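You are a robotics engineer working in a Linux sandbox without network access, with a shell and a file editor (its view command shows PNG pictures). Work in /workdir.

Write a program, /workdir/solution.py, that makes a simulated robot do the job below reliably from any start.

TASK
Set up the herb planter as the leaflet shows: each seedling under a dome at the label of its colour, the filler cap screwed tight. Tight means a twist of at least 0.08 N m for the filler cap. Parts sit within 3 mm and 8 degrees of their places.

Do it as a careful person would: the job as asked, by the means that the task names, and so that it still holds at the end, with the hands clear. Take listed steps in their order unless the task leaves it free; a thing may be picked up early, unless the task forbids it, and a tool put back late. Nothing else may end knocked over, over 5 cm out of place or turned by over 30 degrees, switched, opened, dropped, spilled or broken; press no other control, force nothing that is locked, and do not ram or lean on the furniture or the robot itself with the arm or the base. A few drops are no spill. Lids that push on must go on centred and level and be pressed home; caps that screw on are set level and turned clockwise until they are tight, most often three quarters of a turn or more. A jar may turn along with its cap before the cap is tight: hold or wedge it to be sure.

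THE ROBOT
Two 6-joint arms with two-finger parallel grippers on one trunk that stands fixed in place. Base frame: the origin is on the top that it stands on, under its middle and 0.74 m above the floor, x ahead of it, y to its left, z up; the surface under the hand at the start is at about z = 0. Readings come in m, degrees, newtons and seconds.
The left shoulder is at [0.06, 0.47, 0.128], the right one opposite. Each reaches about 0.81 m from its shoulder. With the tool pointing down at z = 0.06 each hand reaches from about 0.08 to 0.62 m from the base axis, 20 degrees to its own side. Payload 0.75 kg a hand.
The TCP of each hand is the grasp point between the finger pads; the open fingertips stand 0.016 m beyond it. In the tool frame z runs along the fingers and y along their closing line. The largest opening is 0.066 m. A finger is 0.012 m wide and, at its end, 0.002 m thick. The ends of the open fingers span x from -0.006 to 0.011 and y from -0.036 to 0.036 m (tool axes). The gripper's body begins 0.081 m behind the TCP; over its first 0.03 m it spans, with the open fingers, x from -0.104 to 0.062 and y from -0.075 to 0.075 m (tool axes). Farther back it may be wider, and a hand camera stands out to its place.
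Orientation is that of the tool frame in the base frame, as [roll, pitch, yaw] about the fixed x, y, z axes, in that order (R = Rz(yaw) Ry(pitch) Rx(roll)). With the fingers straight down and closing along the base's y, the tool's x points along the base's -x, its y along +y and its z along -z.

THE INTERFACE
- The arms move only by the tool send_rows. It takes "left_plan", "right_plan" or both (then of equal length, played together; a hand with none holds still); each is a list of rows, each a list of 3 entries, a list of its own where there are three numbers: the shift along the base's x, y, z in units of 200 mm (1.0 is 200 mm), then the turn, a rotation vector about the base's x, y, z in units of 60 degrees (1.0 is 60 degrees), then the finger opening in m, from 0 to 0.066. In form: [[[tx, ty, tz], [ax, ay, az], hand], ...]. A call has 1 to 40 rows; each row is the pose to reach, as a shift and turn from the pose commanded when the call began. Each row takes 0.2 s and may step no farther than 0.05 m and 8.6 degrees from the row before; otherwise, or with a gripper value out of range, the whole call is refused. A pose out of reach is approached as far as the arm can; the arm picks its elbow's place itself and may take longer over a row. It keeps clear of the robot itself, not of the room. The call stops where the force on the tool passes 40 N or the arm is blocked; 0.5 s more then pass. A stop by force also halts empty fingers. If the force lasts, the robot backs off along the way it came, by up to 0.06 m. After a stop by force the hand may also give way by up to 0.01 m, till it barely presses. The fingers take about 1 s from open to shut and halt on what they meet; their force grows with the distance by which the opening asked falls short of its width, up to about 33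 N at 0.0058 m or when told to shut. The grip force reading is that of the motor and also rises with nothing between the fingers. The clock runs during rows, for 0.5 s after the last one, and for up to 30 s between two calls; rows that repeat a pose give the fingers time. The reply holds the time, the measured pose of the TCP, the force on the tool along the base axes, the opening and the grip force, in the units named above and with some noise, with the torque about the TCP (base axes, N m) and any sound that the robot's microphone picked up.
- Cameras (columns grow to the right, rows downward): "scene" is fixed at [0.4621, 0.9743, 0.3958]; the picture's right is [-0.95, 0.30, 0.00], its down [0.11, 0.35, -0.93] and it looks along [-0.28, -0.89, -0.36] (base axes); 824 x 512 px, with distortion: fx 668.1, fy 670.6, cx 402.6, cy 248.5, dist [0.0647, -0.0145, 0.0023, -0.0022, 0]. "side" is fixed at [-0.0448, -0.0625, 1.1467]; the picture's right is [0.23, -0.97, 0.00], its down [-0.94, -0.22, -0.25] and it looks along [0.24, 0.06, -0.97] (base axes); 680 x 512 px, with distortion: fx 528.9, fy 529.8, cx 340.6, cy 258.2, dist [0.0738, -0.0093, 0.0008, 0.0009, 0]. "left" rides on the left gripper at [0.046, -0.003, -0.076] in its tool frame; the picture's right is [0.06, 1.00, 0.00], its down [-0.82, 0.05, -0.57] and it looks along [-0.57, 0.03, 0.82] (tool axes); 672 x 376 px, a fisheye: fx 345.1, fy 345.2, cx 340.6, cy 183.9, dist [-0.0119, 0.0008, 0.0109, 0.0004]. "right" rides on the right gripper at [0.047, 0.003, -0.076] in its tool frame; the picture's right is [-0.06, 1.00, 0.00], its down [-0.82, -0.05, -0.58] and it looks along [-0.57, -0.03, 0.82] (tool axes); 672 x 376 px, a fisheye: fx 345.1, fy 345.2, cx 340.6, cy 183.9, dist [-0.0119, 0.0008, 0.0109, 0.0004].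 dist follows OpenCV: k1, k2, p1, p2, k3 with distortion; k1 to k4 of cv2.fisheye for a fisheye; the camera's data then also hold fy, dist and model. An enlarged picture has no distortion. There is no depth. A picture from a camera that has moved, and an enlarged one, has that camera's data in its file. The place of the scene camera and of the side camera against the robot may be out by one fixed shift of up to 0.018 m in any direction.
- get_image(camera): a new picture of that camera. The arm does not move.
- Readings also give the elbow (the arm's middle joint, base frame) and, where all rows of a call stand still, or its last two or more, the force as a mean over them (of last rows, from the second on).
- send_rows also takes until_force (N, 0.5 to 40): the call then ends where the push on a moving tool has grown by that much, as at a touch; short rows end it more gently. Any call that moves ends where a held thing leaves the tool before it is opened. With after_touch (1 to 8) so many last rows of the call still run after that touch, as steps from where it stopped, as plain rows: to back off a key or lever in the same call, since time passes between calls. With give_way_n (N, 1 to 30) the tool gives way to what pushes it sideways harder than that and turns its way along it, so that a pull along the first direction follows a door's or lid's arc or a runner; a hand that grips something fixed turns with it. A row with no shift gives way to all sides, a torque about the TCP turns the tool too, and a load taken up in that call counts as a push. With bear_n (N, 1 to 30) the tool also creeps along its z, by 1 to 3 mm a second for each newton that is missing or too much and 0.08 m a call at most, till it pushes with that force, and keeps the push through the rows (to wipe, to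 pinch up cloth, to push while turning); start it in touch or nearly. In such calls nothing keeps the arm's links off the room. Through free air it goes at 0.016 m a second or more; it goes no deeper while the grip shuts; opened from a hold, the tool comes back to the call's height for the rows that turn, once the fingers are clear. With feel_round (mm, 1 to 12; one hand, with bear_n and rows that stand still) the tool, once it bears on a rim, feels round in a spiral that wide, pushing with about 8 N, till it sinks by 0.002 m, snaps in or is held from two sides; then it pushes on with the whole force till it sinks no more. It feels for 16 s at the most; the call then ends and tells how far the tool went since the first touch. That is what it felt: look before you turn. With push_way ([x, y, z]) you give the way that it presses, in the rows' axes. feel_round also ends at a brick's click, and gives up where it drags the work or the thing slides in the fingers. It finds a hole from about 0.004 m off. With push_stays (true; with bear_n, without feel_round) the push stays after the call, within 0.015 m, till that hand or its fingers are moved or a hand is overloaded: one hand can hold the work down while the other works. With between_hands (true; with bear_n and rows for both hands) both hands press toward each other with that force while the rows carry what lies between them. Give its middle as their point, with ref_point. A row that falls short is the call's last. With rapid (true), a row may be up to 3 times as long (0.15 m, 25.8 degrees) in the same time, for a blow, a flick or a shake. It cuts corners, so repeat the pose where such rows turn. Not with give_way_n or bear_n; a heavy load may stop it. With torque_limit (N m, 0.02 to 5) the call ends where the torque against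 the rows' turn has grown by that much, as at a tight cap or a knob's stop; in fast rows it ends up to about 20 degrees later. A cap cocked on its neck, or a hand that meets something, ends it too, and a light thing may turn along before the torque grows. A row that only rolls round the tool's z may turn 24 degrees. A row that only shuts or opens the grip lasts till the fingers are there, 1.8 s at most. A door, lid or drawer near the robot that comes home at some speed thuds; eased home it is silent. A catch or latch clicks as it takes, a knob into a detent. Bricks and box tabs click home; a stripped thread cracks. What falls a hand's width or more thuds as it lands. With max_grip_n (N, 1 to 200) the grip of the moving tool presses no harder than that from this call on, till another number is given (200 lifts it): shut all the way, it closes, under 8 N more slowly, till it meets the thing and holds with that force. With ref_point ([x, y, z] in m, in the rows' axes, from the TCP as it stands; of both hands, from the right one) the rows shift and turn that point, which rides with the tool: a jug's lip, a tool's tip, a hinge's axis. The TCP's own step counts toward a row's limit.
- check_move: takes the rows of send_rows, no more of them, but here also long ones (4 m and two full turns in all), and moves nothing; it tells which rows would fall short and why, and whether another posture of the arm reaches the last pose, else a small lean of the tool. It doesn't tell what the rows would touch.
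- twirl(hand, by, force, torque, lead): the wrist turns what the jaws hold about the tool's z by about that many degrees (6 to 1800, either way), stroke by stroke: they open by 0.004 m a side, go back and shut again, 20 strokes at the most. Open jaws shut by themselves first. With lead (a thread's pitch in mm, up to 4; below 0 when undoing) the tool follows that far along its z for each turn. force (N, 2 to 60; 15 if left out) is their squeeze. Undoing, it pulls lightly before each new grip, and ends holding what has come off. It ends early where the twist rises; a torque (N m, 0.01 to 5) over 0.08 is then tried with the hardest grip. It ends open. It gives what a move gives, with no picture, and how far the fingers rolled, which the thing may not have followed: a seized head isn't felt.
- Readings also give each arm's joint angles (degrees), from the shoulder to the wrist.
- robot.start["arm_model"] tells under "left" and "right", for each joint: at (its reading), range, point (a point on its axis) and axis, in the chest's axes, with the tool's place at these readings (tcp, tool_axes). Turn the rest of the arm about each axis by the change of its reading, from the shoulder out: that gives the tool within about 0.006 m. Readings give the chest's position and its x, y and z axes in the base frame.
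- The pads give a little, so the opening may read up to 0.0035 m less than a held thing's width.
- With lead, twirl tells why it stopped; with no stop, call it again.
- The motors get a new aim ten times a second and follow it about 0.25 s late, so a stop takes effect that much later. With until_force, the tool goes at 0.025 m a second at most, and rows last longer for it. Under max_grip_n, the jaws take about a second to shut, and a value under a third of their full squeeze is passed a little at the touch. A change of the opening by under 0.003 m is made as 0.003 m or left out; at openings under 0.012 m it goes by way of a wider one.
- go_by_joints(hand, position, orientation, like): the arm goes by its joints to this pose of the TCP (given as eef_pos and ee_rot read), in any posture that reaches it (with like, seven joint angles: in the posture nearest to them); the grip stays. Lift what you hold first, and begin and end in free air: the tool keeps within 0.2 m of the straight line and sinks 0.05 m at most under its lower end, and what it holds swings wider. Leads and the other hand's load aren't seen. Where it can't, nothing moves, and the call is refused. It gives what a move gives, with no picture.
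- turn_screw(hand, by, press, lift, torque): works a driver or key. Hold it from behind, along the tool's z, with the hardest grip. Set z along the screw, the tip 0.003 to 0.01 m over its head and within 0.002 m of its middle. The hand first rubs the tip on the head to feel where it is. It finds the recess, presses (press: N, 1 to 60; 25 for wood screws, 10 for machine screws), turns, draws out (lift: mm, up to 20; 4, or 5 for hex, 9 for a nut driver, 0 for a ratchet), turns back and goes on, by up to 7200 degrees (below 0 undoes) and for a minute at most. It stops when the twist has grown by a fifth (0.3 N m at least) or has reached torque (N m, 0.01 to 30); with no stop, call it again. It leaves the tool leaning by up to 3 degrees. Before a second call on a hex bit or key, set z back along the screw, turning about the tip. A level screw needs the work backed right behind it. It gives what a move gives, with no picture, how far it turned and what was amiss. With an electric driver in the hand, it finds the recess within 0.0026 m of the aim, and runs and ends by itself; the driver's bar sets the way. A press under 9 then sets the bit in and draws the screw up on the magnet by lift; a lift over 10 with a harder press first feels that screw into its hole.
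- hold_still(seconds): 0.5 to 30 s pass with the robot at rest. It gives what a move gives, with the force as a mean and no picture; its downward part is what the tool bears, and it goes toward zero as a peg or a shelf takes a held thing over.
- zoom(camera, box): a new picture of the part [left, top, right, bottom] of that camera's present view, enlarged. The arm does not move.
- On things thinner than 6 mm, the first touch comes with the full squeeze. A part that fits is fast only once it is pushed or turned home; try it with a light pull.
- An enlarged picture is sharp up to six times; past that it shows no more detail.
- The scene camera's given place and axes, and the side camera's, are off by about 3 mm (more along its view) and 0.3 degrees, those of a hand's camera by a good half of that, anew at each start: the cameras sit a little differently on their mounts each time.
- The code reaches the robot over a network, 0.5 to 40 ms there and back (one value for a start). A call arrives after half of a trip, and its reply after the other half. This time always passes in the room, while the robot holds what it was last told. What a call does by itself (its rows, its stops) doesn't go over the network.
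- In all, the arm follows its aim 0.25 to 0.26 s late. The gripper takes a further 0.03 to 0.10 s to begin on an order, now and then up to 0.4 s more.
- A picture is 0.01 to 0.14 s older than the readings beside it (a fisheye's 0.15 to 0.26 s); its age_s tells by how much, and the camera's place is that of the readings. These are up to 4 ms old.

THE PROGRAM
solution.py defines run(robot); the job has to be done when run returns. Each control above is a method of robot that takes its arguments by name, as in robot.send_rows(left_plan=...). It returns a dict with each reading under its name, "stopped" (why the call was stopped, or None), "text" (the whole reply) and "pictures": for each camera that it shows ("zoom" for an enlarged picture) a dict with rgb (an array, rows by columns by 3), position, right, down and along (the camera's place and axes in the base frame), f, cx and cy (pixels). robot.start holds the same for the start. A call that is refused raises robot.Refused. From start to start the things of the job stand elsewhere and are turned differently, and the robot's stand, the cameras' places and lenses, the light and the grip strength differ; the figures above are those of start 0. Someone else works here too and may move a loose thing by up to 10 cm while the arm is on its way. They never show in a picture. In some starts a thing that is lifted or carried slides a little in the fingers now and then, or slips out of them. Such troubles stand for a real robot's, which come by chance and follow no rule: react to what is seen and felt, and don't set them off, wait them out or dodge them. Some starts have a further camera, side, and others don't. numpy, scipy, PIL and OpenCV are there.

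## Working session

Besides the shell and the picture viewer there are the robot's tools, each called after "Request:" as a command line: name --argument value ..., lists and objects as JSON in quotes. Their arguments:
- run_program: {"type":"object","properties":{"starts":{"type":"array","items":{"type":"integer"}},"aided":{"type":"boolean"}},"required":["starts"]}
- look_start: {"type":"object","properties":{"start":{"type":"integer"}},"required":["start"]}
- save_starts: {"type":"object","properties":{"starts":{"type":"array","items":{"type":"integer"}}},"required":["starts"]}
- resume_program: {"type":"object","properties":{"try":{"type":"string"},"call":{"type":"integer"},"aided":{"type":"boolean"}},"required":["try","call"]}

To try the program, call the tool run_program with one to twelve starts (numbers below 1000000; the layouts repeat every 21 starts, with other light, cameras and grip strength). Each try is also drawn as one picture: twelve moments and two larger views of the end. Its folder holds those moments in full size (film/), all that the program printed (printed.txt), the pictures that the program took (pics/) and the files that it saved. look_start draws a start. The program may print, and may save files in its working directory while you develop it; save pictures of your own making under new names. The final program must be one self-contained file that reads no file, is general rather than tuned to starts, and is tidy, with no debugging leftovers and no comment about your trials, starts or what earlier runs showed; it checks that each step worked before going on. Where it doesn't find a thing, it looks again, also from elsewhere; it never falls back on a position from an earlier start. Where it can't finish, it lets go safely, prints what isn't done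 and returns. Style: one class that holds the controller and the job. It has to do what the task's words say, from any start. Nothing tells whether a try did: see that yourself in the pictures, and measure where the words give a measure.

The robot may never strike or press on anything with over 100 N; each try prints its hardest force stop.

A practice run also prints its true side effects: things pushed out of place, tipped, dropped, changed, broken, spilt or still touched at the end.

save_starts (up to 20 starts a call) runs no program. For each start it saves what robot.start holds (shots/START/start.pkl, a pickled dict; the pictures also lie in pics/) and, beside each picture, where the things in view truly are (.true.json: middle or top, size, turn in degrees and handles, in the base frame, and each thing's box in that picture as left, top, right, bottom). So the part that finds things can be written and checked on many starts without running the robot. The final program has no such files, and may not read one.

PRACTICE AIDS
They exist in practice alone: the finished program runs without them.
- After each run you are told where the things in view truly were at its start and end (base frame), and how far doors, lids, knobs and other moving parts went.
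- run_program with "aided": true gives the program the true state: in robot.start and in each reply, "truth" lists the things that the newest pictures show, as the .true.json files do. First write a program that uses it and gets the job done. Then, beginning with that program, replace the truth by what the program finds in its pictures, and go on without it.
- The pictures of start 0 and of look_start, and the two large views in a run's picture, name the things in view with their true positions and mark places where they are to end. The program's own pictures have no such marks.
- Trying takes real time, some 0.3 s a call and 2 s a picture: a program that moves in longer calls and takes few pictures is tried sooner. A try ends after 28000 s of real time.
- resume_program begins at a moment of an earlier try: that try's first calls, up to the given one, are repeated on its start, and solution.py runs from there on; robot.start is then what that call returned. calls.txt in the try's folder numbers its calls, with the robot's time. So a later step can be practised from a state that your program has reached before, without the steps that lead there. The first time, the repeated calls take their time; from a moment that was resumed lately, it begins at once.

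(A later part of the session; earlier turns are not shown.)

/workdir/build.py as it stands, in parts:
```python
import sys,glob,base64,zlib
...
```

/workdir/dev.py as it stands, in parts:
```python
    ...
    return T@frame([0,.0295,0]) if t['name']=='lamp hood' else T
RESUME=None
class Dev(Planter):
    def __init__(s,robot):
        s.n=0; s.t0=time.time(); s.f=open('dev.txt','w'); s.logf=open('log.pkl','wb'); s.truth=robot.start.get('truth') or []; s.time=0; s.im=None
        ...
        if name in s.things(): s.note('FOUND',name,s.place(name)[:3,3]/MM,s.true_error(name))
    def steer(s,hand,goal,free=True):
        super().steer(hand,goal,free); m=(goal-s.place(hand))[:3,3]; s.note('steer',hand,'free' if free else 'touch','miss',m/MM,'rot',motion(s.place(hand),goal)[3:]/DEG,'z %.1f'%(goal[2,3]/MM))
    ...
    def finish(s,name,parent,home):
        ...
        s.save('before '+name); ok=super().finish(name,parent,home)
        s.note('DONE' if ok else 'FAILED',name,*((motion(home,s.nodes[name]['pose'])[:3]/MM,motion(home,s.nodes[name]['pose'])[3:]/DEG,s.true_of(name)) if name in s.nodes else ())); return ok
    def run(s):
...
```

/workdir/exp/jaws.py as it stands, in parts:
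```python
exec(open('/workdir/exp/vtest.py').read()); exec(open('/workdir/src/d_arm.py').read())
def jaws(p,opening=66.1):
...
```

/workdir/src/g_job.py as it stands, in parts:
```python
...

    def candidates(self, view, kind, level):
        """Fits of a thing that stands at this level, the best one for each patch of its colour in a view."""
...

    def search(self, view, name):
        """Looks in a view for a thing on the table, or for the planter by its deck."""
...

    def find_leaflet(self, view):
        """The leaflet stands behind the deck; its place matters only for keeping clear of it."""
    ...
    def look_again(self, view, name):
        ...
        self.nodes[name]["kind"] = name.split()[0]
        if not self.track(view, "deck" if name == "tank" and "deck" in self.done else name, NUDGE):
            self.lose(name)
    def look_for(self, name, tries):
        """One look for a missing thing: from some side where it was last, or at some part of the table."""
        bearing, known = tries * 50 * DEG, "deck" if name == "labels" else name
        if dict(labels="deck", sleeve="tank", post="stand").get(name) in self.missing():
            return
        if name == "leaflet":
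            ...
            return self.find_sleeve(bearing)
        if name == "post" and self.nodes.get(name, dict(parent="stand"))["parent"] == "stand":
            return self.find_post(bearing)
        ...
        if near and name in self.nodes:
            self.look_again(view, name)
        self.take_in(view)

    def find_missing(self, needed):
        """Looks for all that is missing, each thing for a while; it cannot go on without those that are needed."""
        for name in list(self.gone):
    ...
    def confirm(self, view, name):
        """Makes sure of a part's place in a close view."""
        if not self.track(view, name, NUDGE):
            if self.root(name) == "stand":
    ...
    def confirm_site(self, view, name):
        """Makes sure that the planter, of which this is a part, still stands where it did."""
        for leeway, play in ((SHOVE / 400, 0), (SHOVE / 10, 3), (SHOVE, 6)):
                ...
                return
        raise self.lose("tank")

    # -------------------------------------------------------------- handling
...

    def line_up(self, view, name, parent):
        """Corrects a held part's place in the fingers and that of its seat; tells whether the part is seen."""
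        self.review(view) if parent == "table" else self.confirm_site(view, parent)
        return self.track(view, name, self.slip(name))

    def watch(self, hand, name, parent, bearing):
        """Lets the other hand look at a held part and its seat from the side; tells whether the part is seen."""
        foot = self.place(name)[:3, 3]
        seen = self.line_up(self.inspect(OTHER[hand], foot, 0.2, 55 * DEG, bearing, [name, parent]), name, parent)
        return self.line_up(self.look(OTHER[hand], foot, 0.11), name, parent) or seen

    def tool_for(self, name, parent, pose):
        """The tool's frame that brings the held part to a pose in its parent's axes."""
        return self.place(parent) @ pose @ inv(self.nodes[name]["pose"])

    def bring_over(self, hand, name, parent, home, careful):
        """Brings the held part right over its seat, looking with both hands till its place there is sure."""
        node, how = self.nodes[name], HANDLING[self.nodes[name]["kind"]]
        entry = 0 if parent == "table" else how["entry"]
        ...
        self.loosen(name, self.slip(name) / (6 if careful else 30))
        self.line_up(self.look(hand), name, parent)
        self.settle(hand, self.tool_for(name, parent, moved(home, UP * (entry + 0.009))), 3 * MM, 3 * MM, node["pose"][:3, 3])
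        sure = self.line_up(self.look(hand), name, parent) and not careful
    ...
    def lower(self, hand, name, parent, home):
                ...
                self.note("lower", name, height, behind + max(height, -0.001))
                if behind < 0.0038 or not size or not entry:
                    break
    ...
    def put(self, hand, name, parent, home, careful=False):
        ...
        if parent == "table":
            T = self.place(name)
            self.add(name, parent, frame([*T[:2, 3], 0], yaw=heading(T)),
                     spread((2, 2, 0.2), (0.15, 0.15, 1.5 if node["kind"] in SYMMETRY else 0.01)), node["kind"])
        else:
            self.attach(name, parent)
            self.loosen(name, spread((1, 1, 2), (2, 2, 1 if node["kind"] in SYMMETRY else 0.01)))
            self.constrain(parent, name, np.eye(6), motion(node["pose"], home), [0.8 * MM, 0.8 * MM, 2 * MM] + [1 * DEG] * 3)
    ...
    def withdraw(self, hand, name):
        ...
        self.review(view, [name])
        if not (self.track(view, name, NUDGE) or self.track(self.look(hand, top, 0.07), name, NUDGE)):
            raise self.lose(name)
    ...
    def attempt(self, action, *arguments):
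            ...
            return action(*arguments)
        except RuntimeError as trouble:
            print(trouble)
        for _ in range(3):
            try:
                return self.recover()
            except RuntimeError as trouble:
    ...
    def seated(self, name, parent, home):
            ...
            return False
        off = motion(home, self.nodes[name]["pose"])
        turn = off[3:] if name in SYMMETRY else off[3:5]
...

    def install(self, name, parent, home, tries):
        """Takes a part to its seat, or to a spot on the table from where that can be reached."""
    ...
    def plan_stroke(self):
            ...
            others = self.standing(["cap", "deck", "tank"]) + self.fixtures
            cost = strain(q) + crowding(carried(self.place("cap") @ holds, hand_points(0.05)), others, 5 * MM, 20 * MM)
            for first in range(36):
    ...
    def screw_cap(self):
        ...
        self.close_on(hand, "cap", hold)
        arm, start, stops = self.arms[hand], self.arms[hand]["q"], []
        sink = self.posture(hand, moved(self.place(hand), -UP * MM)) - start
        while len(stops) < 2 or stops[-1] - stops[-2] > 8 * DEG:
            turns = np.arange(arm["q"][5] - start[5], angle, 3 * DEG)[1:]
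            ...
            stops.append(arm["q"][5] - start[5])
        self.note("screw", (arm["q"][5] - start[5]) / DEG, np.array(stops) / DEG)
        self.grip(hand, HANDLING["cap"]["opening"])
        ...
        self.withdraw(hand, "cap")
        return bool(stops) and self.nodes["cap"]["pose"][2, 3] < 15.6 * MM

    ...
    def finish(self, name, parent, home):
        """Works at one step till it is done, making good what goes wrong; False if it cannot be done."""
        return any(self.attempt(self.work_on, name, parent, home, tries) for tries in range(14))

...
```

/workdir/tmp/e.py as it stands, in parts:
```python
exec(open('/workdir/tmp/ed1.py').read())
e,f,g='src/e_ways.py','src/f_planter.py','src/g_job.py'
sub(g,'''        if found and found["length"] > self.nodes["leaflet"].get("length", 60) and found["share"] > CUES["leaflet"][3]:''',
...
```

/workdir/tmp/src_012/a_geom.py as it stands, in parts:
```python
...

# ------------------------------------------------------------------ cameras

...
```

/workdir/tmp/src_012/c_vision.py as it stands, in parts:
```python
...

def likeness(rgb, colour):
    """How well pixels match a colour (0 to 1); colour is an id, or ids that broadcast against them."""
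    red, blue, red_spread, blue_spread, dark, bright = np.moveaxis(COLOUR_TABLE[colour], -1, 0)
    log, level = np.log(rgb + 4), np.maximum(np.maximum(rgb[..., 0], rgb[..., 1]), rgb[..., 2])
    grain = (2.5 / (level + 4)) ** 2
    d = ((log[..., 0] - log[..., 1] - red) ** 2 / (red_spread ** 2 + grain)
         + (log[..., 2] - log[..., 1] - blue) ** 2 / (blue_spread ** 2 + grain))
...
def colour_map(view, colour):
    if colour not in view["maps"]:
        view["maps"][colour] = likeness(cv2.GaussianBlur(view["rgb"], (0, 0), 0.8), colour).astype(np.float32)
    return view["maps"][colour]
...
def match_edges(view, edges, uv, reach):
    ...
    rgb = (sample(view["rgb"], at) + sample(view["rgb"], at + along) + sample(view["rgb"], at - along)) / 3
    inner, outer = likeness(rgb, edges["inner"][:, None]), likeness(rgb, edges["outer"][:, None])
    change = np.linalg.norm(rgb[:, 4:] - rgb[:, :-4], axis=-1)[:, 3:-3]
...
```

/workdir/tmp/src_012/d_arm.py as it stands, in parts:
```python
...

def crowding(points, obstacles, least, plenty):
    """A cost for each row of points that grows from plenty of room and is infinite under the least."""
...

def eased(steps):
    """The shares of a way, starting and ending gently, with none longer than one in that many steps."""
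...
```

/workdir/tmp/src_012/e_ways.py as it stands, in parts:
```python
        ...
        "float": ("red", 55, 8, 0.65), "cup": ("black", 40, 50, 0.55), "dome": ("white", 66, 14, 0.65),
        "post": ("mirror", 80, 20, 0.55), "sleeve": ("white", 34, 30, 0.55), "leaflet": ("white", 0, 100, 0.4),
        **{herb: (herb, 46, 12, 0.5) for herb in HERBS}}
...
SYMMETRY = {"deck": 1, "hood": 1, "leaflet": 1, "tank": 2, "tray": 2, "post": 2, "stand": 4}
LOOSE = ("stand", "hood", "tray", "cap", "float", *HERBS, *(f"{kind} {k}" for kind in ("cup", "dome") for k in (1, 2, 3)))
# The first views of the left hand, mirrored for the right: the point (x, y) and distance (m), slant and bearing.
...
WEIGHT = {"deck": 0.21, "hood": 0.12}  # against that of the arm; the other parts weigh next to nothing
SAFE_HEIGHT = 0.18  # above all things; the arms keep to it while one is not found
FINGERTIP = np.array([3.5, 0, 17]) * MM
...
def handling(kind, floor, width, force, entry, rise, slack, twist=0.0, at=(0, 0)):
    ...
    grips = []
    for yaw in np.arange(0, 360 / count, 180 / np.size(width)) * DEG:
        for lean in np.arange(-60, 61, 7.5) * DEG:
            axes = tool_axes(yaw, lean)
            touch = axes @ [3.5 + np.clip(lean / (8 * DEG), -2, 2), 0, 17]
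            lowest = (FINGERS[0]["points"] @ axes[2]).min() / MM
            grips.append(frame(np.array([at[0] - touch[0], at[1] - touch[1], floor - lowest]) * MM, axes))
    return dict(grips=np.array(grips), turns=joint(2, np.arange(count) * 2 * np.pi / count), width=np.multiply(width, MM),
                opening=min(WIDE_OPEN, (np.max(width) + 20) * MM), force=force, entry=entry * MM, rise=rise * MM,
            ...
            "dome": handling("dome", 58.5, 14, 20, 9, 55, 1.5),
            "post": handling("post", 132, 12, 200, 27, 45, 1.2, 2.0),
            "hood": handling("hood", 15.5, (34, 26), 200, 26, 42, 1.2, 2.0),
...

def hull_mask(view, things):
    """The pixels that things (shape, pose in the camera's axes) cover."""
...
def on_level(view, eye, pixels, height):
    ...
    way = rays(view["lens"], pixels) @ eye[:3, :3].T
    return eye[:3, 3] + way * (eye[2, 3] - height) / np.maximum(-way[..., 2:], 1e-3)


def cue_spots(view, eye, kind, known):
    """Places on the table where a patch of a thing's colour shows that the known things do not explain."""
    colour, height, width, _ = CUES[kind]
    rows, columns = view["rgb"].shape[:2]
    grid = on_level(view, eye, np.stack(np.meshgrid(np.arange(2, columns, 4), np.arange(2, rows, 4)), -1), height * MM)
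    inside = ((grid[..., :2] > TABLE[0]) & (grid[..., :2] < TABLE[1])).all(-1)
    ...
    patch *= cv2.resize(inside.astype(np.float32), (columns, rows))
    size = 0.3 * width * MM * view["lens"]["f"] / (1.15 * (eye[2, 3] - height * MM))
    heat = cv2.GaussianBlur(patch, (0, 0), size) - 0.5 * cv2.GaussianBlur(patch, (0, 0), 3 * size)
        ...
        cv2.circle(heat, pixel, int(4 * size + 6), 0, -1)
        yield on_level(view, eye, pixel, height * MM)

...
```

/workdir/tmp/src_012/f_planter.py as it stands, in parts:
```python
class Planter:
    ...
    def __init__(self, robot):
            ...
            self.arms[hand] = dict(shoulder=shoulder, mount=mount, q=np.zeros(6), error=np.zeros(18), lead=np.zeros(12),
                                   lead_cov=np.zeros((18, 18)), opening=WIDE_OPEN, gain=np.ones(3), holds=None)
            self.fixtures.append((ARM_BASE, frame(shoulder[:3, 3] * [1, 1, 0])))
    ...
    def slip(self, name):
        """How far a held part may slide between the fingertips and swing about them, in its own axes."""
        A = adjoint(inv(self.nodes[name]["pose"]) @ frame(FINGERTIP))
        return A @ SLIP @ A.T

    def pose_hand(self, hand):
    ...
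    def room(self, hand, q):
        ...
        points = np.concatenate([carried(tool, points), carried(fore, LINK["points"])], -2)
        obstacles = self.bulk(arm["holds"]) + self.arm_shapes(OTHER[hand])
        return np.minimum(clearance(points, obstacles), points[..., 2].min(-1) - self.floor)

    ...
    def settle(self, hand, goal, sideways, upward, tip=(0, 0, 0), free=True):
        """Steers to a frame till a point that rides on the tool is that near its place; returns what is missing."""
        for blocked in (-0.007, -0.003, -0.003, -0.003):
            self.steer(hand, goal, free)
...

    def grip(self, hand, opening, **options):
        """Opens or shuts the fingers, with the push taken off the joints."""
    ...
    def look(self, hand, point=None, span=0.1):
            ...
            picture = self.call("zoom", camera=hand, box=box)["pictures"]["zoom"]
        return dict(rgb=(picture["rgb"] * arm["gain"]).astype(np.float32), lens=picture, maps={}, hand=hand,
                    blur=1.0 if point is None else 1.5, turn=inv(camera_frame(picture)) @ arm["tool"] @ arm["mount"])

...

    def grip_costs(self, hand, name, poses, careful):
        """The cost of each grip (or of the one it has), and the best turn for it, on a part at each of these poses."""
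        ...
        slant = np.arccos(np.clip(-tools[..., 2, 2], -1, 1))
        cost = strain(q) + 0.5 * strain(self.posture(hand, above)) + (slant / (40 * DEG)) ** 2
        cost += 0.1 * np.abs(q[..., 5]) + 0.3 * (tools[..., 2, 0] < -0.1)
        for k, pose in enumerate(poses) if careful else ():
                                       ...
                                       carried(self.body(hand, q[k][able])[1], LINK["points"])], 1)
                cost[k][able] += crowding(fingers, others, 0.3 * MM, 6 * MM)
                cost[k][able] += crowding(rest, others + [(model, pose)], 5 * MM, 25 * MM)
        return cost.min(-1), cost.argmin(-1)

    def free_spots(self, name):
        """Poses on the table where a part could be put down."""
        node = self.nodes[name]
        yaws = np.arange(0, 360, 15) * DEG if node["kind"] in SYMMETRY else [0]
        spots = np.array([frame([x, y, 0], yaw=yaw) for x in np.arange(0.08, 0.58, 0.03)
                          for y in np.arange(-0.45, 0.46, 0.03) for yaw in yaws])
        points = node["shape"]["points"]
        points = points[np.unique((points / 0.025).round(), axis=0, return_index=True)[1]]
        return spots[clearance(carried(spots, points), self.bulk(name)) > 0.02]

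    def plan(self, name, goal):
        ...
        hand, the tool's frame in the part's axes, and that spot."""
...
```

```bash
cd /workdir && cat > tmp/e14.py <<'EOF'
exec(open('/workdir/tmp/ed1.py').read())
# 2 overexposure
sub('src/c_vision.py','''def likeness(rgb, colour):
    """How well pixels match a colour (0 to 1); colour is an id, or ids that broadcast against them."""''',
'''def likeness(rgb, colour, glare):
    """How well pixels match a colour (0 to 1); colour is an id, or ids that broadcast against them. From the
    level glare on, a channel is overexposed and tells less."""''')
sub('src/c_vision.py','grain = (2.5 / (level + 4)) ** 2\n','grain = (2.5 / (level + 4)) ** 2 + 0.02 * (rgb > glare).any(-1)\n')
sub('src/c_vision.py','''        view["maps"][colour] = likeness(cv2.GaussianBlur(view["rgb"], (0, 0), 0.8), colour).astype(np.float32)''',
'''        smooth = cv2.GaussianBlur(view["rgb"], (0, 0), 0.8)
        view["maps"][colour] = likeness(smooth, colour, view["glare"]).astype(np.float32)''')
sub('src/c_vision.py','''inner, outer = likeness(rgb, edges["inner"][:, None]), likeness(rgb, edges["outer"][:, None])''',
'''inner, outer = [likeness(rgb, edges[side][:, None], view["glare"]) for side in ("inner", "outer")]''')
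sub('src/f_planter.py','''        return dict(rgb=(picture["rgb"] * arm["gain"]).astype(np.float32), lens=picture, maps={}, hand=hand,
                    blur=1.0 if point is None else 1.5, turn=inv(camera_frame(picture)) @ arm["tool"] @ arm["mount"])''',
'''        return dict(rgb=(picture["rgb"] * arm["gain"]).astype(np.float32), glare=250 * arm["gain"], maps={},
                    lens=picture, hand=hand, blur=1.0 if point is None else 1.5,
                    turn=inv(camera_frame(picture)) @ arm["tool"] @ arm["mount"])''')
# 3, 4 mast and mishaps
between('src/d_arm.py','def crowding(','def eased(','''def crowding(room, least, plenty):
    """A cost that grows from plenty of room and is infinite under the least."""
    return np.where(room < least, np.inf, np.maximum(1 - room / plenty, 0) ** 2)


def headroom(points, obstacles, floor=0.0):
    """The clearance of each row of points, also over a floor."""
    return np.minimum(clearance(points, obstacles), points[..., 2].min(-1) - floor)


''')
sub('src/f_planter.py','''        obstacles = self.bulk(arm["holds"]) + self.arm_shapes(OTHER[hand])
        return np.minimum(clearance(points, obstacles), points[..., 2].min(-1) - self.floor)''',
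'''        return headroom(points, self.bulk(arm["holds"]) + self.arm_shapes(OTHER[hand]), self.floor)''')
sub('src/f_planter.py','''                cost[k][able] += crowding(fingers, others, 0.3 * MM, 6 * MM)
                cost[k][able] += crowding(rest, others + [(model, pose)], 5 * MM, 25 * MM)''',
'''                cost[k][able] += (crowding(headroom(fingers, others), 0.3 * MM, 6 * MM) + self.shyness(hand, q[k][able])
                                  + crowding(headroom(rest, others + [(model, pose)]), 5 * MM, 25 * MM))''')
sub('src/f_planter.py','''    def grip_costs(self''','''    def shyness(self, hand, q):
        """A cost for postures that the robot, going by its readings, would find too near its mast, and for those
        like one in which the present step has gone wrong."""
        tools = self.arms[hand]["shoulder"] @ links(q)[-1]
        cost = crowding(clearance(carried(tools, hand_points(WIDE_OPEN)), [(MAST, np.eye(4))]), 13 * MM, 25 * MM)
        for T in self.arms[hand]["mishaps"]:
            alike = np.exp(2 * (tools[:, :3, :3] * T[:3, :3]).sum((1, 2)) - 6)
            cost += 0.6 * alike * (np.linalg.norm(tools[:, :3, 3] - T[:3, 3], axis=1) < 0.12)
        return cost

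    def grip_costs(self''')
sub('src/f_planter.py','''lead_cov=np.zeros((18, 18)), opening=WIDE_OPEN, gain=np.ones(3), holds=None)''',
'''lead_cov=np.zeros((18, 18)), opening=WIDE_OPEN, gain=np.ones(3), holds=None,
                                   mishaps=[])''')
sub('src/g_job.py','''            cost = strain(q) + crowding(carried(self.place("cap") @ holds, hand_points(0.05)), others, 5 * MM, 20 * MM)''',
'''            room = headroom(carried(self.place("cap") @ holds, hand_points(0.05)), others)
            cost = strain(q) + crowding(room, 5 * MM, 20 * MM) + self.shyness(hand, q)''')
sub('src/g_job.py','''        except RuntimeError as trouble:
            print(trouble)
        for _ in range(3):''','''        except RuntimeError as trouble:
            print(trouble)
        for arm in self.arms.values():
            arm["mishaps"].append(arm["tool"])
        for _ in range(3):''')
sub('src/g_job.py','''        return any(self.attempt(self.work_on''','''        for arm in self.arms.values():
            arm["mishaps"].clear()
        return any(self.attempt(self.work_on''')
# 5 settle
between('src/f_planter.py','''        for blocked in (-0.007''','''    def grip(self''','''        before = 0
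        for lenience in 1 + np.arange(6) / 4:
            self.steer(hand, goal, free)
            missing = apply(goal, tip) - apply(self.place(hand), tip)
            there = np.linalg.norm(missing[:2]) < sideways * lenience and abs(missing[2]) < upward * lenience
            blocked = not free and (missing[2] < -0.007 or max(missing[2], before) < -0.003)
            if there or blocked:
                break
            before = missing[2]
        return missing

''')
# 1 site
sub('src/g_job.py','''"""Makes sure that the planter, of which this is a part, still stands where it did."""''',
'''"""Whether the planter, of which this is a part, still stands where it did; None if the view does not tell."""''')
sub('src/g_job.py','''                return
        raise self.lose("tank")''','''                return True in seen or None
        return False''')
between('src/g_job.py','''    def line_up(self''','''    def tool_for(self''','''    def line_up(self, view, name, parent):
        """Corrects a held part's place in the fingers and that of its seat: True if both are seen, False if the
        seat is not where it should show, and else None."""
        if parent == "table":
            self.review(view)
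        site = parent == "table" or self.confirm_site(view, parent)
        held = self.track(view, name, self.slip(name))
        return site and (held or None)

    def watch(self, hand, name, parent, bearing=None):
        """Lets the other hand look at a held part and its seat from the side; tells whether both are seen."""
        foot = self.place(name)[:3, 3]
        seen = self.line_up(self.inspect(OTHER[hand], foot, 0.2, 55 * DEG, bearing, [name, parent]), name, parent)
        if seen is False:
            raise self.lose("tank")
        return self.line_up(self.look(OTHER[hand], foot, 0.11), name, parent) or seen

''')
sub('src/g_job.py','''        self.line_up(self.look(hand), name, parent)
        self.settle(''','''        if self.line_up(self.look(hand), name, parent) is False:
            self.watch(hand, name, parent)
            self.make_way(hand)
        self.settle(''')
# 7 cap
between('src/g_job.py','''        while len(stops) < 2 or''','''        self.note("screw"''','''
        def at(turn):
            return start + sink * (1 + CAP_PITCH * turn / (2 * np.pi)) + turn * np.eye(6)[5]

        for _ in range(12):
            turns = np.arange(arm["q"][5] - start[5], angle, 3 * DEG)[1:34]
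            if tight or len(turns) < 3:
                break
            if self.follow(hand, [at(turn) for turn in turns], free=False, torque_limit=TIGHT)["stopped"]:
                tight, stop = arm["q"][5] - stop < 8 * DEG, arm["q"][5]
            else:
                self.follow(hand, [at(arm["q"][5] - start[5] - 1.5 * DEG)], free=False)
''')
sub('src/g_job.py','''arm, start, stops = self.arms[hand], self.arms[hand]["q"], []''','''arm, start, stop, tight = self.arms[hand], self.arms[hand]["q"], -np.inf, False''')
sub('src/g_job.py','''(arm["q"][5] - start[5]) / DEG, np.array(stops) / DEG)''','''(arm["q"][5] - start[5]) / DEG, (stop - start[5]) / DEG, tight)''')
sub('src/g_job.py','return bool(stops) and self.nodes','return tight and self.nodes')
EOF
python3 tmp/e14.py && cat > tmp/proud.py <<'EOF'
import glob,re
exec(open('/workdir/exp/rp.py').read())
from collections import defaultdict
out=defaultdict(list)
for f in sorted(glob.glob('runs/01[12]_start*/dev.txt')):
    for l in open(f):
        m=re.search(r'DONE (\S+).*?\[(.*?)\] \[(.*?)\]',l)
        if m:
            d=np.r_[np.array(m[2].split(),float)*MM,np.array(m[3].split(),float)*DEG]; c=SHAPES[m[1]]['corners']
            out[m[1]].append(((apply(step(d),c)-c)[:,2].max()/MM,np.hypot(*d[:2])/MM))
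for k,v in out.items(): v=np.array(v); print(k,len(v),'proud',np.sort(v[:,0])[-5:],'lateral',np.sort(v[:,1])[-4:])
EOF
python3 tmp/proud.py
```

```text
float 19 proud [0.08 0.09 0.11 0.42 0.43] lateral [0.91 0.96 0.99 1.11]
deck 19 proud [0.37 0.37 0.38 0.4  4.14] lateral [0.39 0.45 0.45 0.6 ]
cap 18 proud [-3.78 -3.7  -3.69 -3.54 -3.3 ] lateral [0.23 0.26 0.28 0.39]
cup 54 proud [0.31 0.34 0.34 0.36 0.36] lateral [0.94 0.99 1.15 1.2 ]
green 18 proud [0.38 0.44 0.54 0.75 0.77] lateral [0.98 0.99 1.03 1.14]
purple 17 proud [0.62 0.78 0.88 0.89 1.02] lateral [1.1  1.12 1.12 1.15]
yellow 17 proud [0.61 0.64 0.96 1.08 1.16] lateral [1.03 1.15 1.58 1.6 ]
dome 45 proud [0.35 0.41 0.43 0.44 0.49] lateral [1.1  1.3  1.4  1.47]
post 13 proud [0.13 0.15 0.24 0.32 1.23] lateral [0.4  0.45 0.48 0.71]
hood 9 proud [0.51 0.52 0.6  0.61 2.77] lateral [0.25 0.31 0.5  0.94]
```

```bash
cd /workdir && grep -H "DONE hood" runs/01[12]_start*/dev.txt | sed -E 's/\[ +/[/g; s/ +/ /g' | cut -c1-250; W=140 ./show.sh 012 39 60 130 "lower|WIGGLE|OVER|deck +(True|False)" | tail -14
```

```text
runs/011_start4/dev.txt: 579 1640 1936 DONE hood [0.33 -0.88 2.02] [2.78 0.41 -0.38] {'name': 'lamp hood', 'centre': [0.165, -0.023, 0.228], 'size': [0.23, 0.085, 0.03], 'yaw': 106.0, 'tilt': 3, 'foot_top_z': [0.209, 0.247]}
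runs/012_start23/dev.txt: 431 1120 1303 DONE hood [-0.07 -0.21 0.13] [1.35 -0.26 -0.06] {'name': 'lamp hood', 'centre': [0.195, 0.009, 0.227], 'size': [0.23, 0.085, 0.03], 'yaw': -90.0, 'tilt': 3, 'foot_top_z': [0.21, 0.245]}
runs/012_start26/dev.txt: 443 1149 1333 DONE hood [-0.19 0.12 0.15] [1.52 -0.35 -0.20] {'name': 'lamp hood', 'centre': [0.216, 0.091, 0.228], 'size': [0.23, 0.085, 0.03], 'yaw': -82.0, 'tilt': 3, 'foot_top_z': [0.209, 0.246]}
runs/012_start29/dev.txt: 420 1101 1296 DONE hood [-0.27 -0.16 0.10] [1.12 0.06 0.05] {'name': 'lamp hood', 'centre': [0.203, 0.014, 0.228], 'size': [0.23, 0.085, 0.03], 'yaw': -71.0, 'tilt': 3, 'foot_top_z': [0.209, 0.246]}
runs/012_start31/dev.txt: 495 1250 1394 DONE hood [-0.03 0.07 0.17] [0.98 -0.01 0.06] {'name': 'lamp hood', 'centre': [0.279, -0.086, 0.227], 'size': [0.23, 0.085, 0.03], 'yaw': -90.0, 'tilt': 3, 'foot_top_z': [0.21, 0.245]}
runs/012_start32/dev.txt: 454 1179 1444 DONE hood [-0.39 -0.31 0.07] [0.88 -0.06 0.11] {'name': 'lamp hood', 'centre': [0.297, 0.013, 0.227], 'size': [0.23, 0.085, 0.03], 'yaw': -90.0, 'tilt': 3, 'foot_top_z': [0.21, 0.245]}
runs/012_start38/dev.txt: 411 1081 1242 DONE hood [0.21 0.13 0.16] [1.25 -0.25 0.09] {'name': 'lamp hood', 'centre': [0.23, 0.01, 0.228], 'size': [0.23, 0.085, 0.03], 'yaw': -105.0, 'tilt': 3, 'foot_top_z': [0.209, 0.246]}
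runs/012_start39/dev.txt: 435 1129 1295 DONE hood [-0.20 0.05 0.14] [1.44 0.47 0.07] {'name': 'lamp hood', 'centre': [0.218, -0.07, 0.228], 'size': [0.23, 0.085, 0.03], 'yaw': 87.0, 'tilt': 3, 'foot_top_z': [0.209, 0.246]}
runs/012_start40/dev.txt: 446 1164 1327 DONE hood [-0.22 0.09 0.13] [1.06 -0.02 0.13] {'name': 'lamp hood', 'centre': [0.242, -0.07, 0.227], 'size': [0.23, 0.085, 0.03], 'yaw': -86.0, 'tilt': 3, 'foot_top_z': [0.21, 0.245]}
 95 291 363 deck True sh 0.87 len 324 shown 0.38 chi 14.0 d [-0.62 -0.59 -0.24] [0.06 0.08 0.02] err [0.51 -3.33 3.14] tilt 0.1/0 yaw 0.3
 98 296 368 OVER deck tank [-0.40 0.34 25.79 0.16 0.05 0.01] err [0.49 -3.27 2.95] tilt 0.2/0 yaw -0.6 | err [0.74 -2.84 -0.04] tilt 0.1/0 y
 99 297 369 lower deck 0.0187 0.0189
 100 299 371 lower deck 0.0115 0.0130
 101 300 373 lower deck 0.0043 0.0057
 102 302 374 lower deck -0.0030 0.0025
 106 307 381 deck True sh 0.99 len 321 shown 0.39 chi 2.6 d [1.18 -0.16 1.01] [-0.06 -0.97 -0.00] err [0.95 -3.04 2.48] tilt 1.1/1 yaw -0.6
 111 332 402 deck True sh 0.89 len 81 shown 0.10 chi 11.1 d [-0.70 0.23 0.50] [0.37 0.56 -0.14] err [0.71 -2.59 1.37] tilt 1.0/1 yaw -0.6
 113 334 407 deck True sh 0.75 len 11 shown 0.02 chi 1.4 d [-0.13 0.04 0.04] [0.25 0.12 -0.06] err [0.80 -2.72 1.54] tilt 0.9/1 yaw -0.7
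 119 354 431 deck True sh 0.88 len 177 shown 0.37 chi 1.1 d [-0.01 -0.36 0.50] [-0.18 -0.05 -0.02] err [0.75 -2.85 1.60] tilt 0.9/1 yaw -0.7
 121 356 436 deck True sh 0.81 len 159 shown 0.31 chi 0.5 d [-0.12 0.06 0.18] [-0.08 0.00 0.06] err [0.70 -2.95 1.65] tilt 0.9/1 yaw -0.6
 125 362 443 OVER cap deck [0.12 -0.31 9.13 -0.08 -0.04 -0.02] err [0.12 -2.15 -0.79] tilt 0.9/1 | err [0.71 -2.94 1.65] tilt 0.9/1 yaw -0.6
 126 363 444 lower cap 0.0030 0.0038
 127 364 446 lower cap -0.0030 -0.0003
```

```bash
cd /workdir && cat > tmp/e15.py <<'EOF'
exec(open('/workdir/tmp/ed1.py').read())
sub('src/g_job.py','if behind < 0.0038 or not size or not entry:','if behind < (0.0038 if height > 0 else 0.0025) or not size or not entry:')
between('src/g_job.py','''        off = motion(home, self.nodes[name]["pose"])''','''    def install(''','''        pose, corners = self.nodes[name]["pose"], self.nodes[name]["shape"]["corners"]
        off, proud = motion(home, pose), (apply(pose, corners) - apply(home, corners))[:, 2].max()
        turn = np.linalg.norm(off[3:]) if name in SYMMETRY else tilt(pose)
        return np.linalg.norm([*off[:2], max(off[2], 0)]) < 2.6 * MM and proud < 2.9 * MM and turn < 5 * DEG

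''')
EOF
python3 tmp/e15.py; grep -h "lower.* -0.0030" runs/012_start*/dev.txt | awk '{n=NF; k=$5; v=$n*1000; if(v>1.5) c[k]++; t[k]++; if(v>m[k]) m[k]=v} END{for(k in t) print k,t[k],c[k]+0,m[k]}'; python3 build.py dev && time python3 exp/dry.py 12 | tail -5
```

```text
cap 13 0 1
purple 11 0 0.9
yellow 13 1 1.7
deck 12 3 2.5
cup 33 0 1.1
hood 8 3 1.7
dome 32 3 3.7
post 8 0 1.5
green 11 0 0.3
float 12 0 0.2
2032 lines
The planter is set up.
calls 529 real 27
real	0m28.101s
user	0m36.009s
sys	0m1.826s
```

```bash
cd /workdir && cp -r src tmp/src_014a && cat > tmp/e16.py <<'EOF'
exec(open('/workdir/tmp/ed1.py').read())
sub('src/a_geom.py','''# ------------------------------------------------------------------ cameras''','''def about(cov, point, axes):
    """A covariance that holds about a point and along some axes of a frame, for that frame itself."""
    A = adjoint(frame(point, axes))
    return A @ cov @ A.T


# ------------------------------------------------------------------ cameras''')
sub('src/a_geom.py','''** 2)


def about(''','''** 2)


def about(''')
sub('src/a_geom.py','def about(','def centred(')
sub('src/f_planter.py','''        A = adjoint(inv(self.nodes[name]["pose"]) @ frame(FINGERTIP))
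        return A @ SLIP @ A.T
''','''        tool = inv(self.nodes[name]["pose"])
        return centred(SLIP, apply(tool, FINGERTIP), tool[:3, :3])

    def nudge(self, name):
        """How far a standing or lying thing may have gone unnoticed, in its own axes."""
        return centred(NUDGE, (0, 0, 0), self.place(name)[:3, :3].T)
''')
sub('src/e_ways.py','''"post": ("mirror", 80, 20, 0.55)''','''"post": ("white", 80, 20, 0.55)''')
sub('src/e_ways.py','''LOOSE = (''','''# How far from upright a part that fell may lean on something, and how far it is tipped when it lies (degrees).
FALLS = {"cup": (35, 72.4), "dome": (35, 90), "cap": (45, 90), "float": (45, 96.8), "post": (45, 90),
         **{herb: (35, 81.8) for herb in HERBS}}
LOOSE = (''')
sub('src/e_ways.py','''SAFE_HEIGHT = ''','''DECK_TOP = 0.078
SAFE_HEIGHT = ''')
sub('src/e_ways.py','np.arange(-60, 61, 7.5)','np.arange(-75, 76, 7.5)')
sub('src/e_ways.py','touch = axes @ [3.5 + np.clip(lean / (8 * DEG), -2, 2), 0, 17]','touch = axes @ [3.5 + np.clip(lean / (8 * DEG), -2, 2), 0, 17 - 4 * np.sin(lean) ** 2]')
sub('src/e_ways.py','handling("post", 132, 12,','handling("post", 132, (20, 12),')
sub('src/e_ways.py','''def hull_mask(''','''def resting(kind, lean, stride):
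    """Poses of a thing on the table's origin, tipped by lean and turned in steps of stride (degrees)."""
    tipped = frame(R=rot([lean * DEG, 0, 0]))
    if not lean:
        return joint(2, np.arange(0, 360 / SYMMETRY.get(kind, 360), stride) * DEG)
    return joint(2, np.arange(0, 360, stride) * DEG) @ moved(tipped, -UP * apply(tipped, SHAPES[kind]["corners"])[:, 2].min())


def hull_mask(''')
sub('src/e_ways.py','''def cue_spots(view, eye, kind, known):
    """Places on the table where a patch of a thing's colour shows that the known things do not explain."""
    colour, height, width, _ = CUES[kind]
''','''def cue_spots(view, eye, kind, height, known):
    """Places at a height where a patch of a thing's colour shows that the known things do not explain."""
    colour, _, width, _ = CUES[kind]
''')
sub('src/e_ways.py','-1), height * MM)','-1), height)')
sub('src/e_ways.py','eye[2, 3] - height * MM','eye[2, 3] - height')
sub('src/e_ways.py','pixel, height * MM)','pixel, height)')
between('src/f_planter.py','''    def free_spots(''','''    def plan(self''','''    def free_spots(self, name):
        """Poses on the table where a part could be put down; one that is tipped may also be laid down."""
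        node = self.nodes[name]
        shifts = np.array([frame([x, y, 0]) for x in np.arange(0.08, 0.58, 0.03) for y in np.arange(-0.45, 0.46, 0.03)])
        spots = (shifts[:, None] @ resting(node["kind"], 0, 15)).reshape(-1, 4, 4)
        if node["kind"] in FALLS and tilt(self.place(name)) > 20 * DEG:
            lying = (shifts[:, None] @ resting(node["kind"], FALLS[node["kind"]][1], 30)).reshape(-1, 4, 4)
            spots = np.vstack([spots, lying[::7]])
        points = node["shape"]["points"]
        points = points[np.unique((points / 0.025).round(), axis=0, return_index=True)[1]]
        return spots[clearance(carried(spots, points), self.bulk(name)) > 0.02]

''')
between('src/g_job.py','''    def candidates(self''','''    def search(self''','''    def candidates(self, view, kind, level, fall=None):
        """Fits of a thing that stands at this level, or that has fallen there and is tipped by about fall degrees;
        the best one for each patch of its colour in a view."""
        model, (colour, height, width, needed), eye = self.shapes[kind], CUES[kind], self.eye(view)
        alike = [(other, T) for other, T in self.standing(["tank", "deck"] if level else [])
                 if other is SHAPES["leaflet"] or colour in other["colours"]]
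        others = self.in_sight(view, self.standing() + self.robot_shapes(view))
        H = self.relation("table", view["hand"] + " camera")[1][3:]
        skew_view = np.sqrt(np.trace(H @ self.cov @ H.T) / 3) / DEG + 0.3
        leeway = spread((6, 6, 2 + 4 * skew_view), (skew_view, skew_view, 4 if kind in SYMMETRY else 0.01))
        if fall is not None:
            leeway = centred(spread(8, 10), model["middle"], np.eye(3))
        rests = frame(UP * level) @ resting(kind, fall, 15 if fall else 10)
        patches = carried(rests, np.array([[*model["middle"][:2], height * MM]]))[:, 0]
        for spot in cue_spots(view, eye, kind, patches[0, 2], self.in_sight(view, alike + self.robot_shapes(view))):
            poses = [moved(T, spot - patch) for T, patch in zip(rests, patches)]
            ranked = sweep(view, eye, model, poses, model["radius"] * 0.9 if width >= 20 else 0.03)
            fits = [fit(view, model, inv(eye) @ T, leeway, others)
                    for score, T in ranked[:4 if len(poses) > 20 else 2] if score > 0.25]
            fits = [found for found in fits if found and found["share"] > needed + 0.05 and found["shown"] > 0.55
                    and found["pinned"] > 0.06 * found["length"]]
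            if fits:
                yield max(fits, key=lambda found: found["share"] * found["length"])

''')
sub('src/g_job.py','''    def find_leaflet(self''','''    def search_fallen(self, view, name):
        """Looks in a view for a part that may lie anyhow, and makes sure of it from two more sides."""
        kind, eye = name.split()[0], self.eye(view)
        middle, twins = SHAPES[kind]["middle"], [thing for thing in self.standing() if thing[0] is SHAPES[kind]]
        fits = [found for level in (0, DECK_TOP) for fall in (0, *FALLS.get(kind, ()))
                for found in self.candidates(view, kind, level, fall)
                if clearance(apply(eye @ found["pose"], [middle]), twins) > 0.01
                and (kind not in HERBS or band_colour(view, found["pose"]) == kind)]
        if not fits:
            return
        T = eye @ max(fits, key=lambda found: found["share"] * found["length"])["pose"]
        self.add(name, "table", T, centred(spread(12, 10), middle, np.eye(3)), kind)
        self.track(view, name)
        for bearing in np.arctan2(T[1, 2], T[0, 2]) + np.array([45, 135]) * DEG:
            point = apply(self.place(name), middle)
            view = self.inspect(view["hand"], point, 0.26, 35 * DEG, bearing, [name])
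            self.review(view, [name])
            if not self.track(self.look(view["hand"], point, 3 * SHAPES[kind]["radius"]), name, self.nudge(name)):
                raise self.lose(name)

    def find_leaflet(self''')
sub('src/g_job.py','''else name, NUDGE):''','''else name, self.nudge(name)):''')
sub('src/g_job.py','''if not self.track(view, name, NUDGE):''','''if not self.track(view, name, self.nudge(name)):''')
sub('src/g_job.py','''        if not (self.track(view, name, NUDGE) or self.track(self.look(hand, top, 0.07), name, NUDGE)):''',
'''        if not (self.track(view, name, self.nudge(name)) or self.track(self.look(hand, top, 0.07), name, self.nudge(name))):''')
sub('src/g_job.py','''        bearing, known = tries * 50 * DEG, "deck" if name == "labels" else name
''','''        bearing, known = tries * 50 * DEG, "deck" if name == "labels" else name
        handled = "ends" in self.nodes.get(name, {})
''')
sub('src/g_job.py','''        if name == "post" and self.nodes.get(name, dict(parent="stand"))["parent"] == "stand":''','''        if name == "post" and not handled:''')
sub('src/g_job.py','''            self.look_again(view, name)
        self.take_in(view)''','''            self.look_again(view, name)
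        if name in self.missing() and name in self.nodes and name.split()[0] in HANDLING and (handled or tries > 2):
            self.search_fallen(view, name)
        if view["hand"] and name in self.missing():
            self.take_in(view)''')
sub('src/g_job.py','''        if view["hand"] and name in self.missing():
            self.take_in(view)''','''        if name in self.missing():
            self.take_in(view)''')
between('src/g_job.py','''            T = self.place(name)
            self.add(name, parent, frame([*T[:2, 3], 0], yaw=heading(T)),''','''        else:
            self.attach(name, parent)''','''            self.add(name, parent, home, centred(spread((2, 2, 0.2), (0.15, 0.15, 1.5)), (0, 0, 0), home[:3, :3].T), node["kind"])
''')
sub('dev.py','''    def steer(s,''','''    def search_fallen(s,view,name):
        t=time.time(); s.note('FALLEN?',name); super().search_fallen(view,name)
        if name in s.things(): s.note('FOUND fallen',name,s.place(name)[:3,3]/MM,s.true_error(name))
    def pick(s,hand,name,hold):
        super().pick(hand,name,hold); rng=s.__dict__.setdefault('rng',np.random.default_rng(int(abs(s.arms['left']['mount'][:3].sum())*1e7)))
        if name not in s.__dict__.setdefault('spoilt',[]) and rng.random()<SABOTAGE.get(name.split()[0],0):
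            s.spoilt.append(name); T=s.place(hand); w=rng.standard_normal(3)*[1,1,0]; goal=s.place('tank')[:3,3]; d=(goal-T[:3,3])*[1,1,0]
            shift=unit(d)*rng.choice([0,.03,.06,np.linalg.norm(d)],p=[.25,.3,.3,.15])+UP*rng.uniform(.01,.05)
            if np.linalg.norm(shift)>.1: shift[2]=max(0,.13-s.place(name)[2,3])
            q=s.posture(hand,frame(T[:3,3]+shift,rot(unit(w)*rng.uniform(10,28)*DEG)@T[:3,:3]))
            if np.isfinite(strain(q)) and s.room(hand,q)>.004:
                s.travel(hand,q); s.note('SABOTAGE',name,s.place(name)[:3,3]/MM,'tilt %.0f'%(tilt(s.place(name))/DEG)); s.grip(hand,WIDE_OPEN); s.arms[hand]['opening']=0.
                raise RuntimeError('sabotage')
    def steer(s,''')
sub('dev.py','RESUME=None\n','RESUME=None\nSABOTAGE={}\n')
sub('dev.py','''s.true_of(name)) if name in s.nodes else ())); return ok''','''s.true_of(name)) if name in s.nodes else ())); return ok or bool(SABOTAGE) and name!='deck' ''')
sub('build.py','''    s+=d''','''        if a.startswith('{'): d=d.replace('SABOTAGE={}','SABOTAGE='+a)
    s+=d''')
EOF
python3 tmp/e16.py && sed -i 's/^def centred(cov/\ndef centred(cov/' src/a_geom.py && sed -n 84,100p src/a_geom.py; cat exp/plantest.py | head -30
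```

```text
def tool_axes(yaw, lean=0.0):
    """Fingers down, the camera looking along yaw, the fingertips leaning that way by lean."""
    return rot(UP * yaw) @ rot([0, -lean, 0]) @ np.diag([-1.0, 1.0, -1.0])


def spread(shift, turn):
    """Covariance of a pose from its standard deviations in mm and degrees."""
    return np.diag(np.r_[np.broadcast_to(shift, 3) * MM, np.broadcast_to(turn, 3) * DEG] ** 2)



def centred(cov, point, axes):
    """A covariance that holds about a point and along some axes of a frame, for that frame itself."""
    A = adjoint(frame(point, axes))
    return A @ cov @ A.T


import sys,pickle,json,time,glob
exec(''.join(open(f).read() for f in sorted(glob.glob('/workdir/src/[a-f]_*.py'))))
np.set_printoptions(precision=2,suppress=True,linewidth=200)
KIND={'planter tank':'tank','planter deck':'deck','level float':'float','planting cup':'cup','basil seedling':'green','shiso seedling':'purple','chive seedling':'yellow','seedling dome':'dome','lamp post':'post','lamp hood':'hood','filler cap':'cap','post holder':'stand','seedling holder':'tray'}
def truthT(t):
    T=frame([t['centre'][0],t['centre'][1],t['foot_top_z'][0]],yaw=t['yaw']*DEG)
    return T@frame([0,.0295,0]) if t['name']=='lamp hood' else T
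def all_truth(k):
    out=[]
    for f in sorted(glob.glob(f'/workdir/shots/{k}/pics/*.true.json')):
        for t in json.load(open(f))['things']:
            if t['name'] in KIND and not any(u['name']==t['name'] and np.allclose(u['centre'],t['centre'],atol=.003) for u in out): out.append(t)
    return out
class Fake:
    def __init__(s,k): s.start=pickle.load(open(f'/workdir/shots/{k}/start.pkl','rb'))
def world(k):
    P=Planter(Fake(k)); n={}
    for t in all_truth(k):
        kind=KIND[t['name']]; n[kind]=n.get(kind,0)+1
        P.add(kind+(' %d'%n[kind] if kind in('cup','dome') else ''),'table',truthT(t),spread(1,1),kind)
    D=P.place('deck'); far=apply(D,SHAPES['deck']['corners'])[:,0].max()
    lf=pickle.load(open('/workdir/exp/leaf.pkl','rb'))[k]
    P.add('leaflet','table',frame([lf[1],lf[2],0],yaw=lf[3]),spread(1,1),'leaflet'); P.floor=0
    return P
if __name__=='__main__':
  for k in map(int,sys.argv[1:]):
    P=world(k); out=[]; t0=time.time()
    jobs=[('float','tank',seat(STEM_HOLE,4)),('deck','tank',seat((0,0),64)),('cap','deck',seat(NECK,17))]
    jobs+=[('cup %d'%(i+1),'deck',seat(HOLES[i],-22)) for i in range(3)]+[(HERBS[i],'cup %d'%(i+1),seat((0,0),3)) for i in range(3)]
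    jobs+=[('dome %d'%(i+1),'cup %d'%(i+1),seat((0,0),39)) for i in range(3)]+[('post','deck',seat(SOCKET,14)),('hood','post',seat((0,0),134))]
```

```bash
cd /workdir && python3 - <<'EOF'
s=open('src/a_geom.py').read().replace('\n\n\n\ndef centred','\n\n\ndef centred'); open('src/a_geom.py','w').write(s)
EOF
cat > exp/lyingtest.py <<'EOF'
import sys
args=sys.argv[1:]; __name__='x'
exec(open('/workdir/exp/plantest.py').read())
rng=np.random.default_rng(1)
for k in map(int,args):
    P=world(k); out=[]; t0=time.time()
    jobs=[('float','tank',seat(STEM_HOLE,4)),('deck','tank',seat((0,0),64)),('cap','deck',seat(NECK,17))]
    jobs+=[('cup %d'%(i+1),'deck',seat(HOLES[i],-22)) for i in range(3)]+[(HERBS[i],'cup %d'%(i+1),seat((0,0),3)) for i in range(3)]
    jobs+=[('dome %d'%(i+1),'cup %d'%(i+1),seat((0,0),39)) for i in range(3)]+[('post','deck',seat(SOCKET,14)),('hood','post',seat((0,0),134))]
    for name,parent,home in jobs:
        kind=name.split()[0]
        if name not in P.nodes or parent not in P.nodes: continue
        goal=P.place(parent)@home; start=P.place(name)
        if kind in FALLS and name not in('cup 1','cup 3','dome 1','dome 3','green','yellow'):
            for _ in range(200):
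                p=start[:3,3]+(goal-start)[:3,3]*rng.uniform(0,.5)+rng.standard_normal(3)*.04; p[2]=0
                T=frame(p,yaw=rng.uniform(0,7))@resting(kind,FALLS[kind][1],360)[0]
                if clearance(apply(T,SHAPES[kind]['points']),P.bulk(name))>.003: break
            P.add(name,'table',T,spread(1,1),kind); txt=[]
            for leg in range(3):
                w=P.plan(name,goal); txt.append('%.1f'%w['cost']+('' if w['spot'] is None else 'L' if tilt(w['spot'])>.3 else 'U'))
                if w['spot'] is None: break
                P.add(name,'table',w['spot'],spread(1,1),kind)
            out.append(kind+' '+'>'.join(txt)+' %d'%round(np.arcsin(w['hold'][2,0])/DEG))
        P.add(name,parent,home,spread(1,1),kind)
    print(k,' | '.join(out),'%.0fs'%(time.time()-t0),flush=True)
EOF
(python3 exp/lyingtest.py 0 1 2 3 4 5 > tmp/l1.txt 2>&1 &) ; python3 exp/lyingtest.py 6 7 8 9 10 11 2>&1 | tail; sleep 5; cat tmp/l1.txt
```

```text
6 float inf 75 | cap 5.0L>3.1 -45 | cup 2.3 38 | purple 3.0 -52 | dome 3.2 -45 | post 5.1 -75 57s
7 float inf 75 | cap 3.5 -52 | cup 2.1 38 | purple 2.7 -38 | dome 5.5 75 | post 5.0 -75 55s
8 float inf 75 | cap 3.4 -45 | cup 2.2 -38 | purple 2.8 -38 | dome 5.2 68 | post 5.5 75 46s
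9 float inf 75 | cap 4.2 68 | cup 3.8 60 | purple 2.7 -45 | dome 3.0 -45 | post 5.0 75 45s
10 float inf 75 | cap 4.4 60 | cup 2.1 -38 | purple 2.6 -38 | dome 3.1 52 | post 5.1 -75 50s
11 float inf 75 | cap 3.2 -45 | cup 2.2 -45 | purple 2.6 -38 | dome 3.1 -45 | post inf 75 48s
0 float inf 75 | cap 3.7 60 | cup 3.0 45 | purple 2.8 45 | dome 3.3 52 | post 5.6 75 55s
1 float inf 75 | cap inf 75 | cup 2.2 -38 | purple 3.2 52 | dome 4.1 60 | post 5.2 -75 92s
2 float inf 75 | cap 5.6L>3.1 -52 | cup 2.4 45 | purple 2.7 -38 | dome 3.0 -45 | post 5.5 -75 47s
3 float inf 75 | cap 3.1 -52 | cup inf 75 | purple 3.9 68 | dome 3.0 -45 | post 5.0 75 88s
```

```bash
cd /workdir && cat > tmp/e17.py <<'EOF'
exec(open('/workdir/tmp/ed1.py').read())
between('src/e_ways.py','''    for yaw in np.arange(0, 360 / count''','''    return dict(grips=''','''    for lean in np.arange(-75, 76, 7.5) * DEG:
        axes = tool_axes(0, lean)
        x, _, z = (FINGERS[0]["points"] @ axes.T).T / MM
        back = axes[0] @ [3.5 + np.clip(lean / (8 * DEG), -2, 2), 0, 17]
        if abs(lean) > 35 * DEG:  # the fingertips must not reach the table under a part that lies on it
            back = np.sign(lean) * ((np.sign(lean) * x).max() - min(np.min(width) / 3, 6))
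        for yaw in np.arange(0, 360 / count, 180 / np.size(width)) * DEG:
            grips.append(frame(np.array([*at, 0]) * MM, yaw=yaw) @ frame(np.array([-back, 0, floor - z.min()]) * MM, axes))
''')
sub('src/f_planter.py','+ (slant / (40 * DEG)) ** 2\n','+ (slant / (40 * DEG)) ** 2 + (slant / (60 * DEG)) ** 6\n')
EOF
python3 tmp/e17.py; (python3 exp/lyingtest.py 0 1 2 3 > tmp/l1.txt 2>&1 &) ; python3 exp/lyingtest.py 6 7 8 11 2>&1 | tail; sleep 45; cat tmp/l1.txt
```

```text
6 float 6.7 68 | cap 5.3L>3.4 -45 | cup 2.4 38 | purple 3.4 -52 | dome 3.5 -45 | post 4.1 -52 19s
7 float 5.3 60 | cap 4.0 -52 | cup 2.2 38 | purple 2.9 -38 | dome 7.3L>3.4 -45 | post 4.1 -52 26s
8 float inf 75 | cap 3.7 -45 | cup 2.2 -38 | purple 3.0 -38 | dome 7.0L>3.3 -45 | post 7.3L>3.8 45 59s
11 float 5.3 -52 | cap inf 75 | cup 3.0 45 | purple 2.8 -38 | dome 5.4 60 | post 6.4 68 68s
0 float 4.6 52 | cap 4.3 52 | cup 3.1 38 | purple 3.0 45 | dome 3.9 52 | post 7.2 68 16s
1 float 4.8 52 | cap inf 75 | cup 2.3 -38 | purple 3.7 52 | dome 5.1 60 | post 7.0L>4.0 -52 58s
2 float 8.1L>4.6 52 | cap 6.0L>3.5 -45 | cup 2.6 45 | purple 2.9 -38 | dome 3.3 -45 | post 4.1 45 47s
3 float inf 75 | cap 3.5 -45 | cup inf 75 | purple 4.4 45 | dome 3.3 -45 | post 6.1 60 75s
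```

```bash
cd /workdir && python3 build.py dev && python3 exp/dry.py 3 | tail -3; python3 build.py dev '{"cup":.25,"green":.3,"purple":.3,"yellow":.3,"dome":.25,"cap":.4,"float":.35,"post":.5,"hood":.35}' && grep -n "^SABOTAGE" solution.py; cp -r src tmp/src_014
```

```text
2096 lines
The planter is set up.
calls 538 real 28
2096 lines
1985:SABOTAGE={"cup":.25,"green":.3,"purple":.3,"yellow":.3,"dome":.25,"cap":.4,"float":.35,"post":.5,"hood":.35}
```

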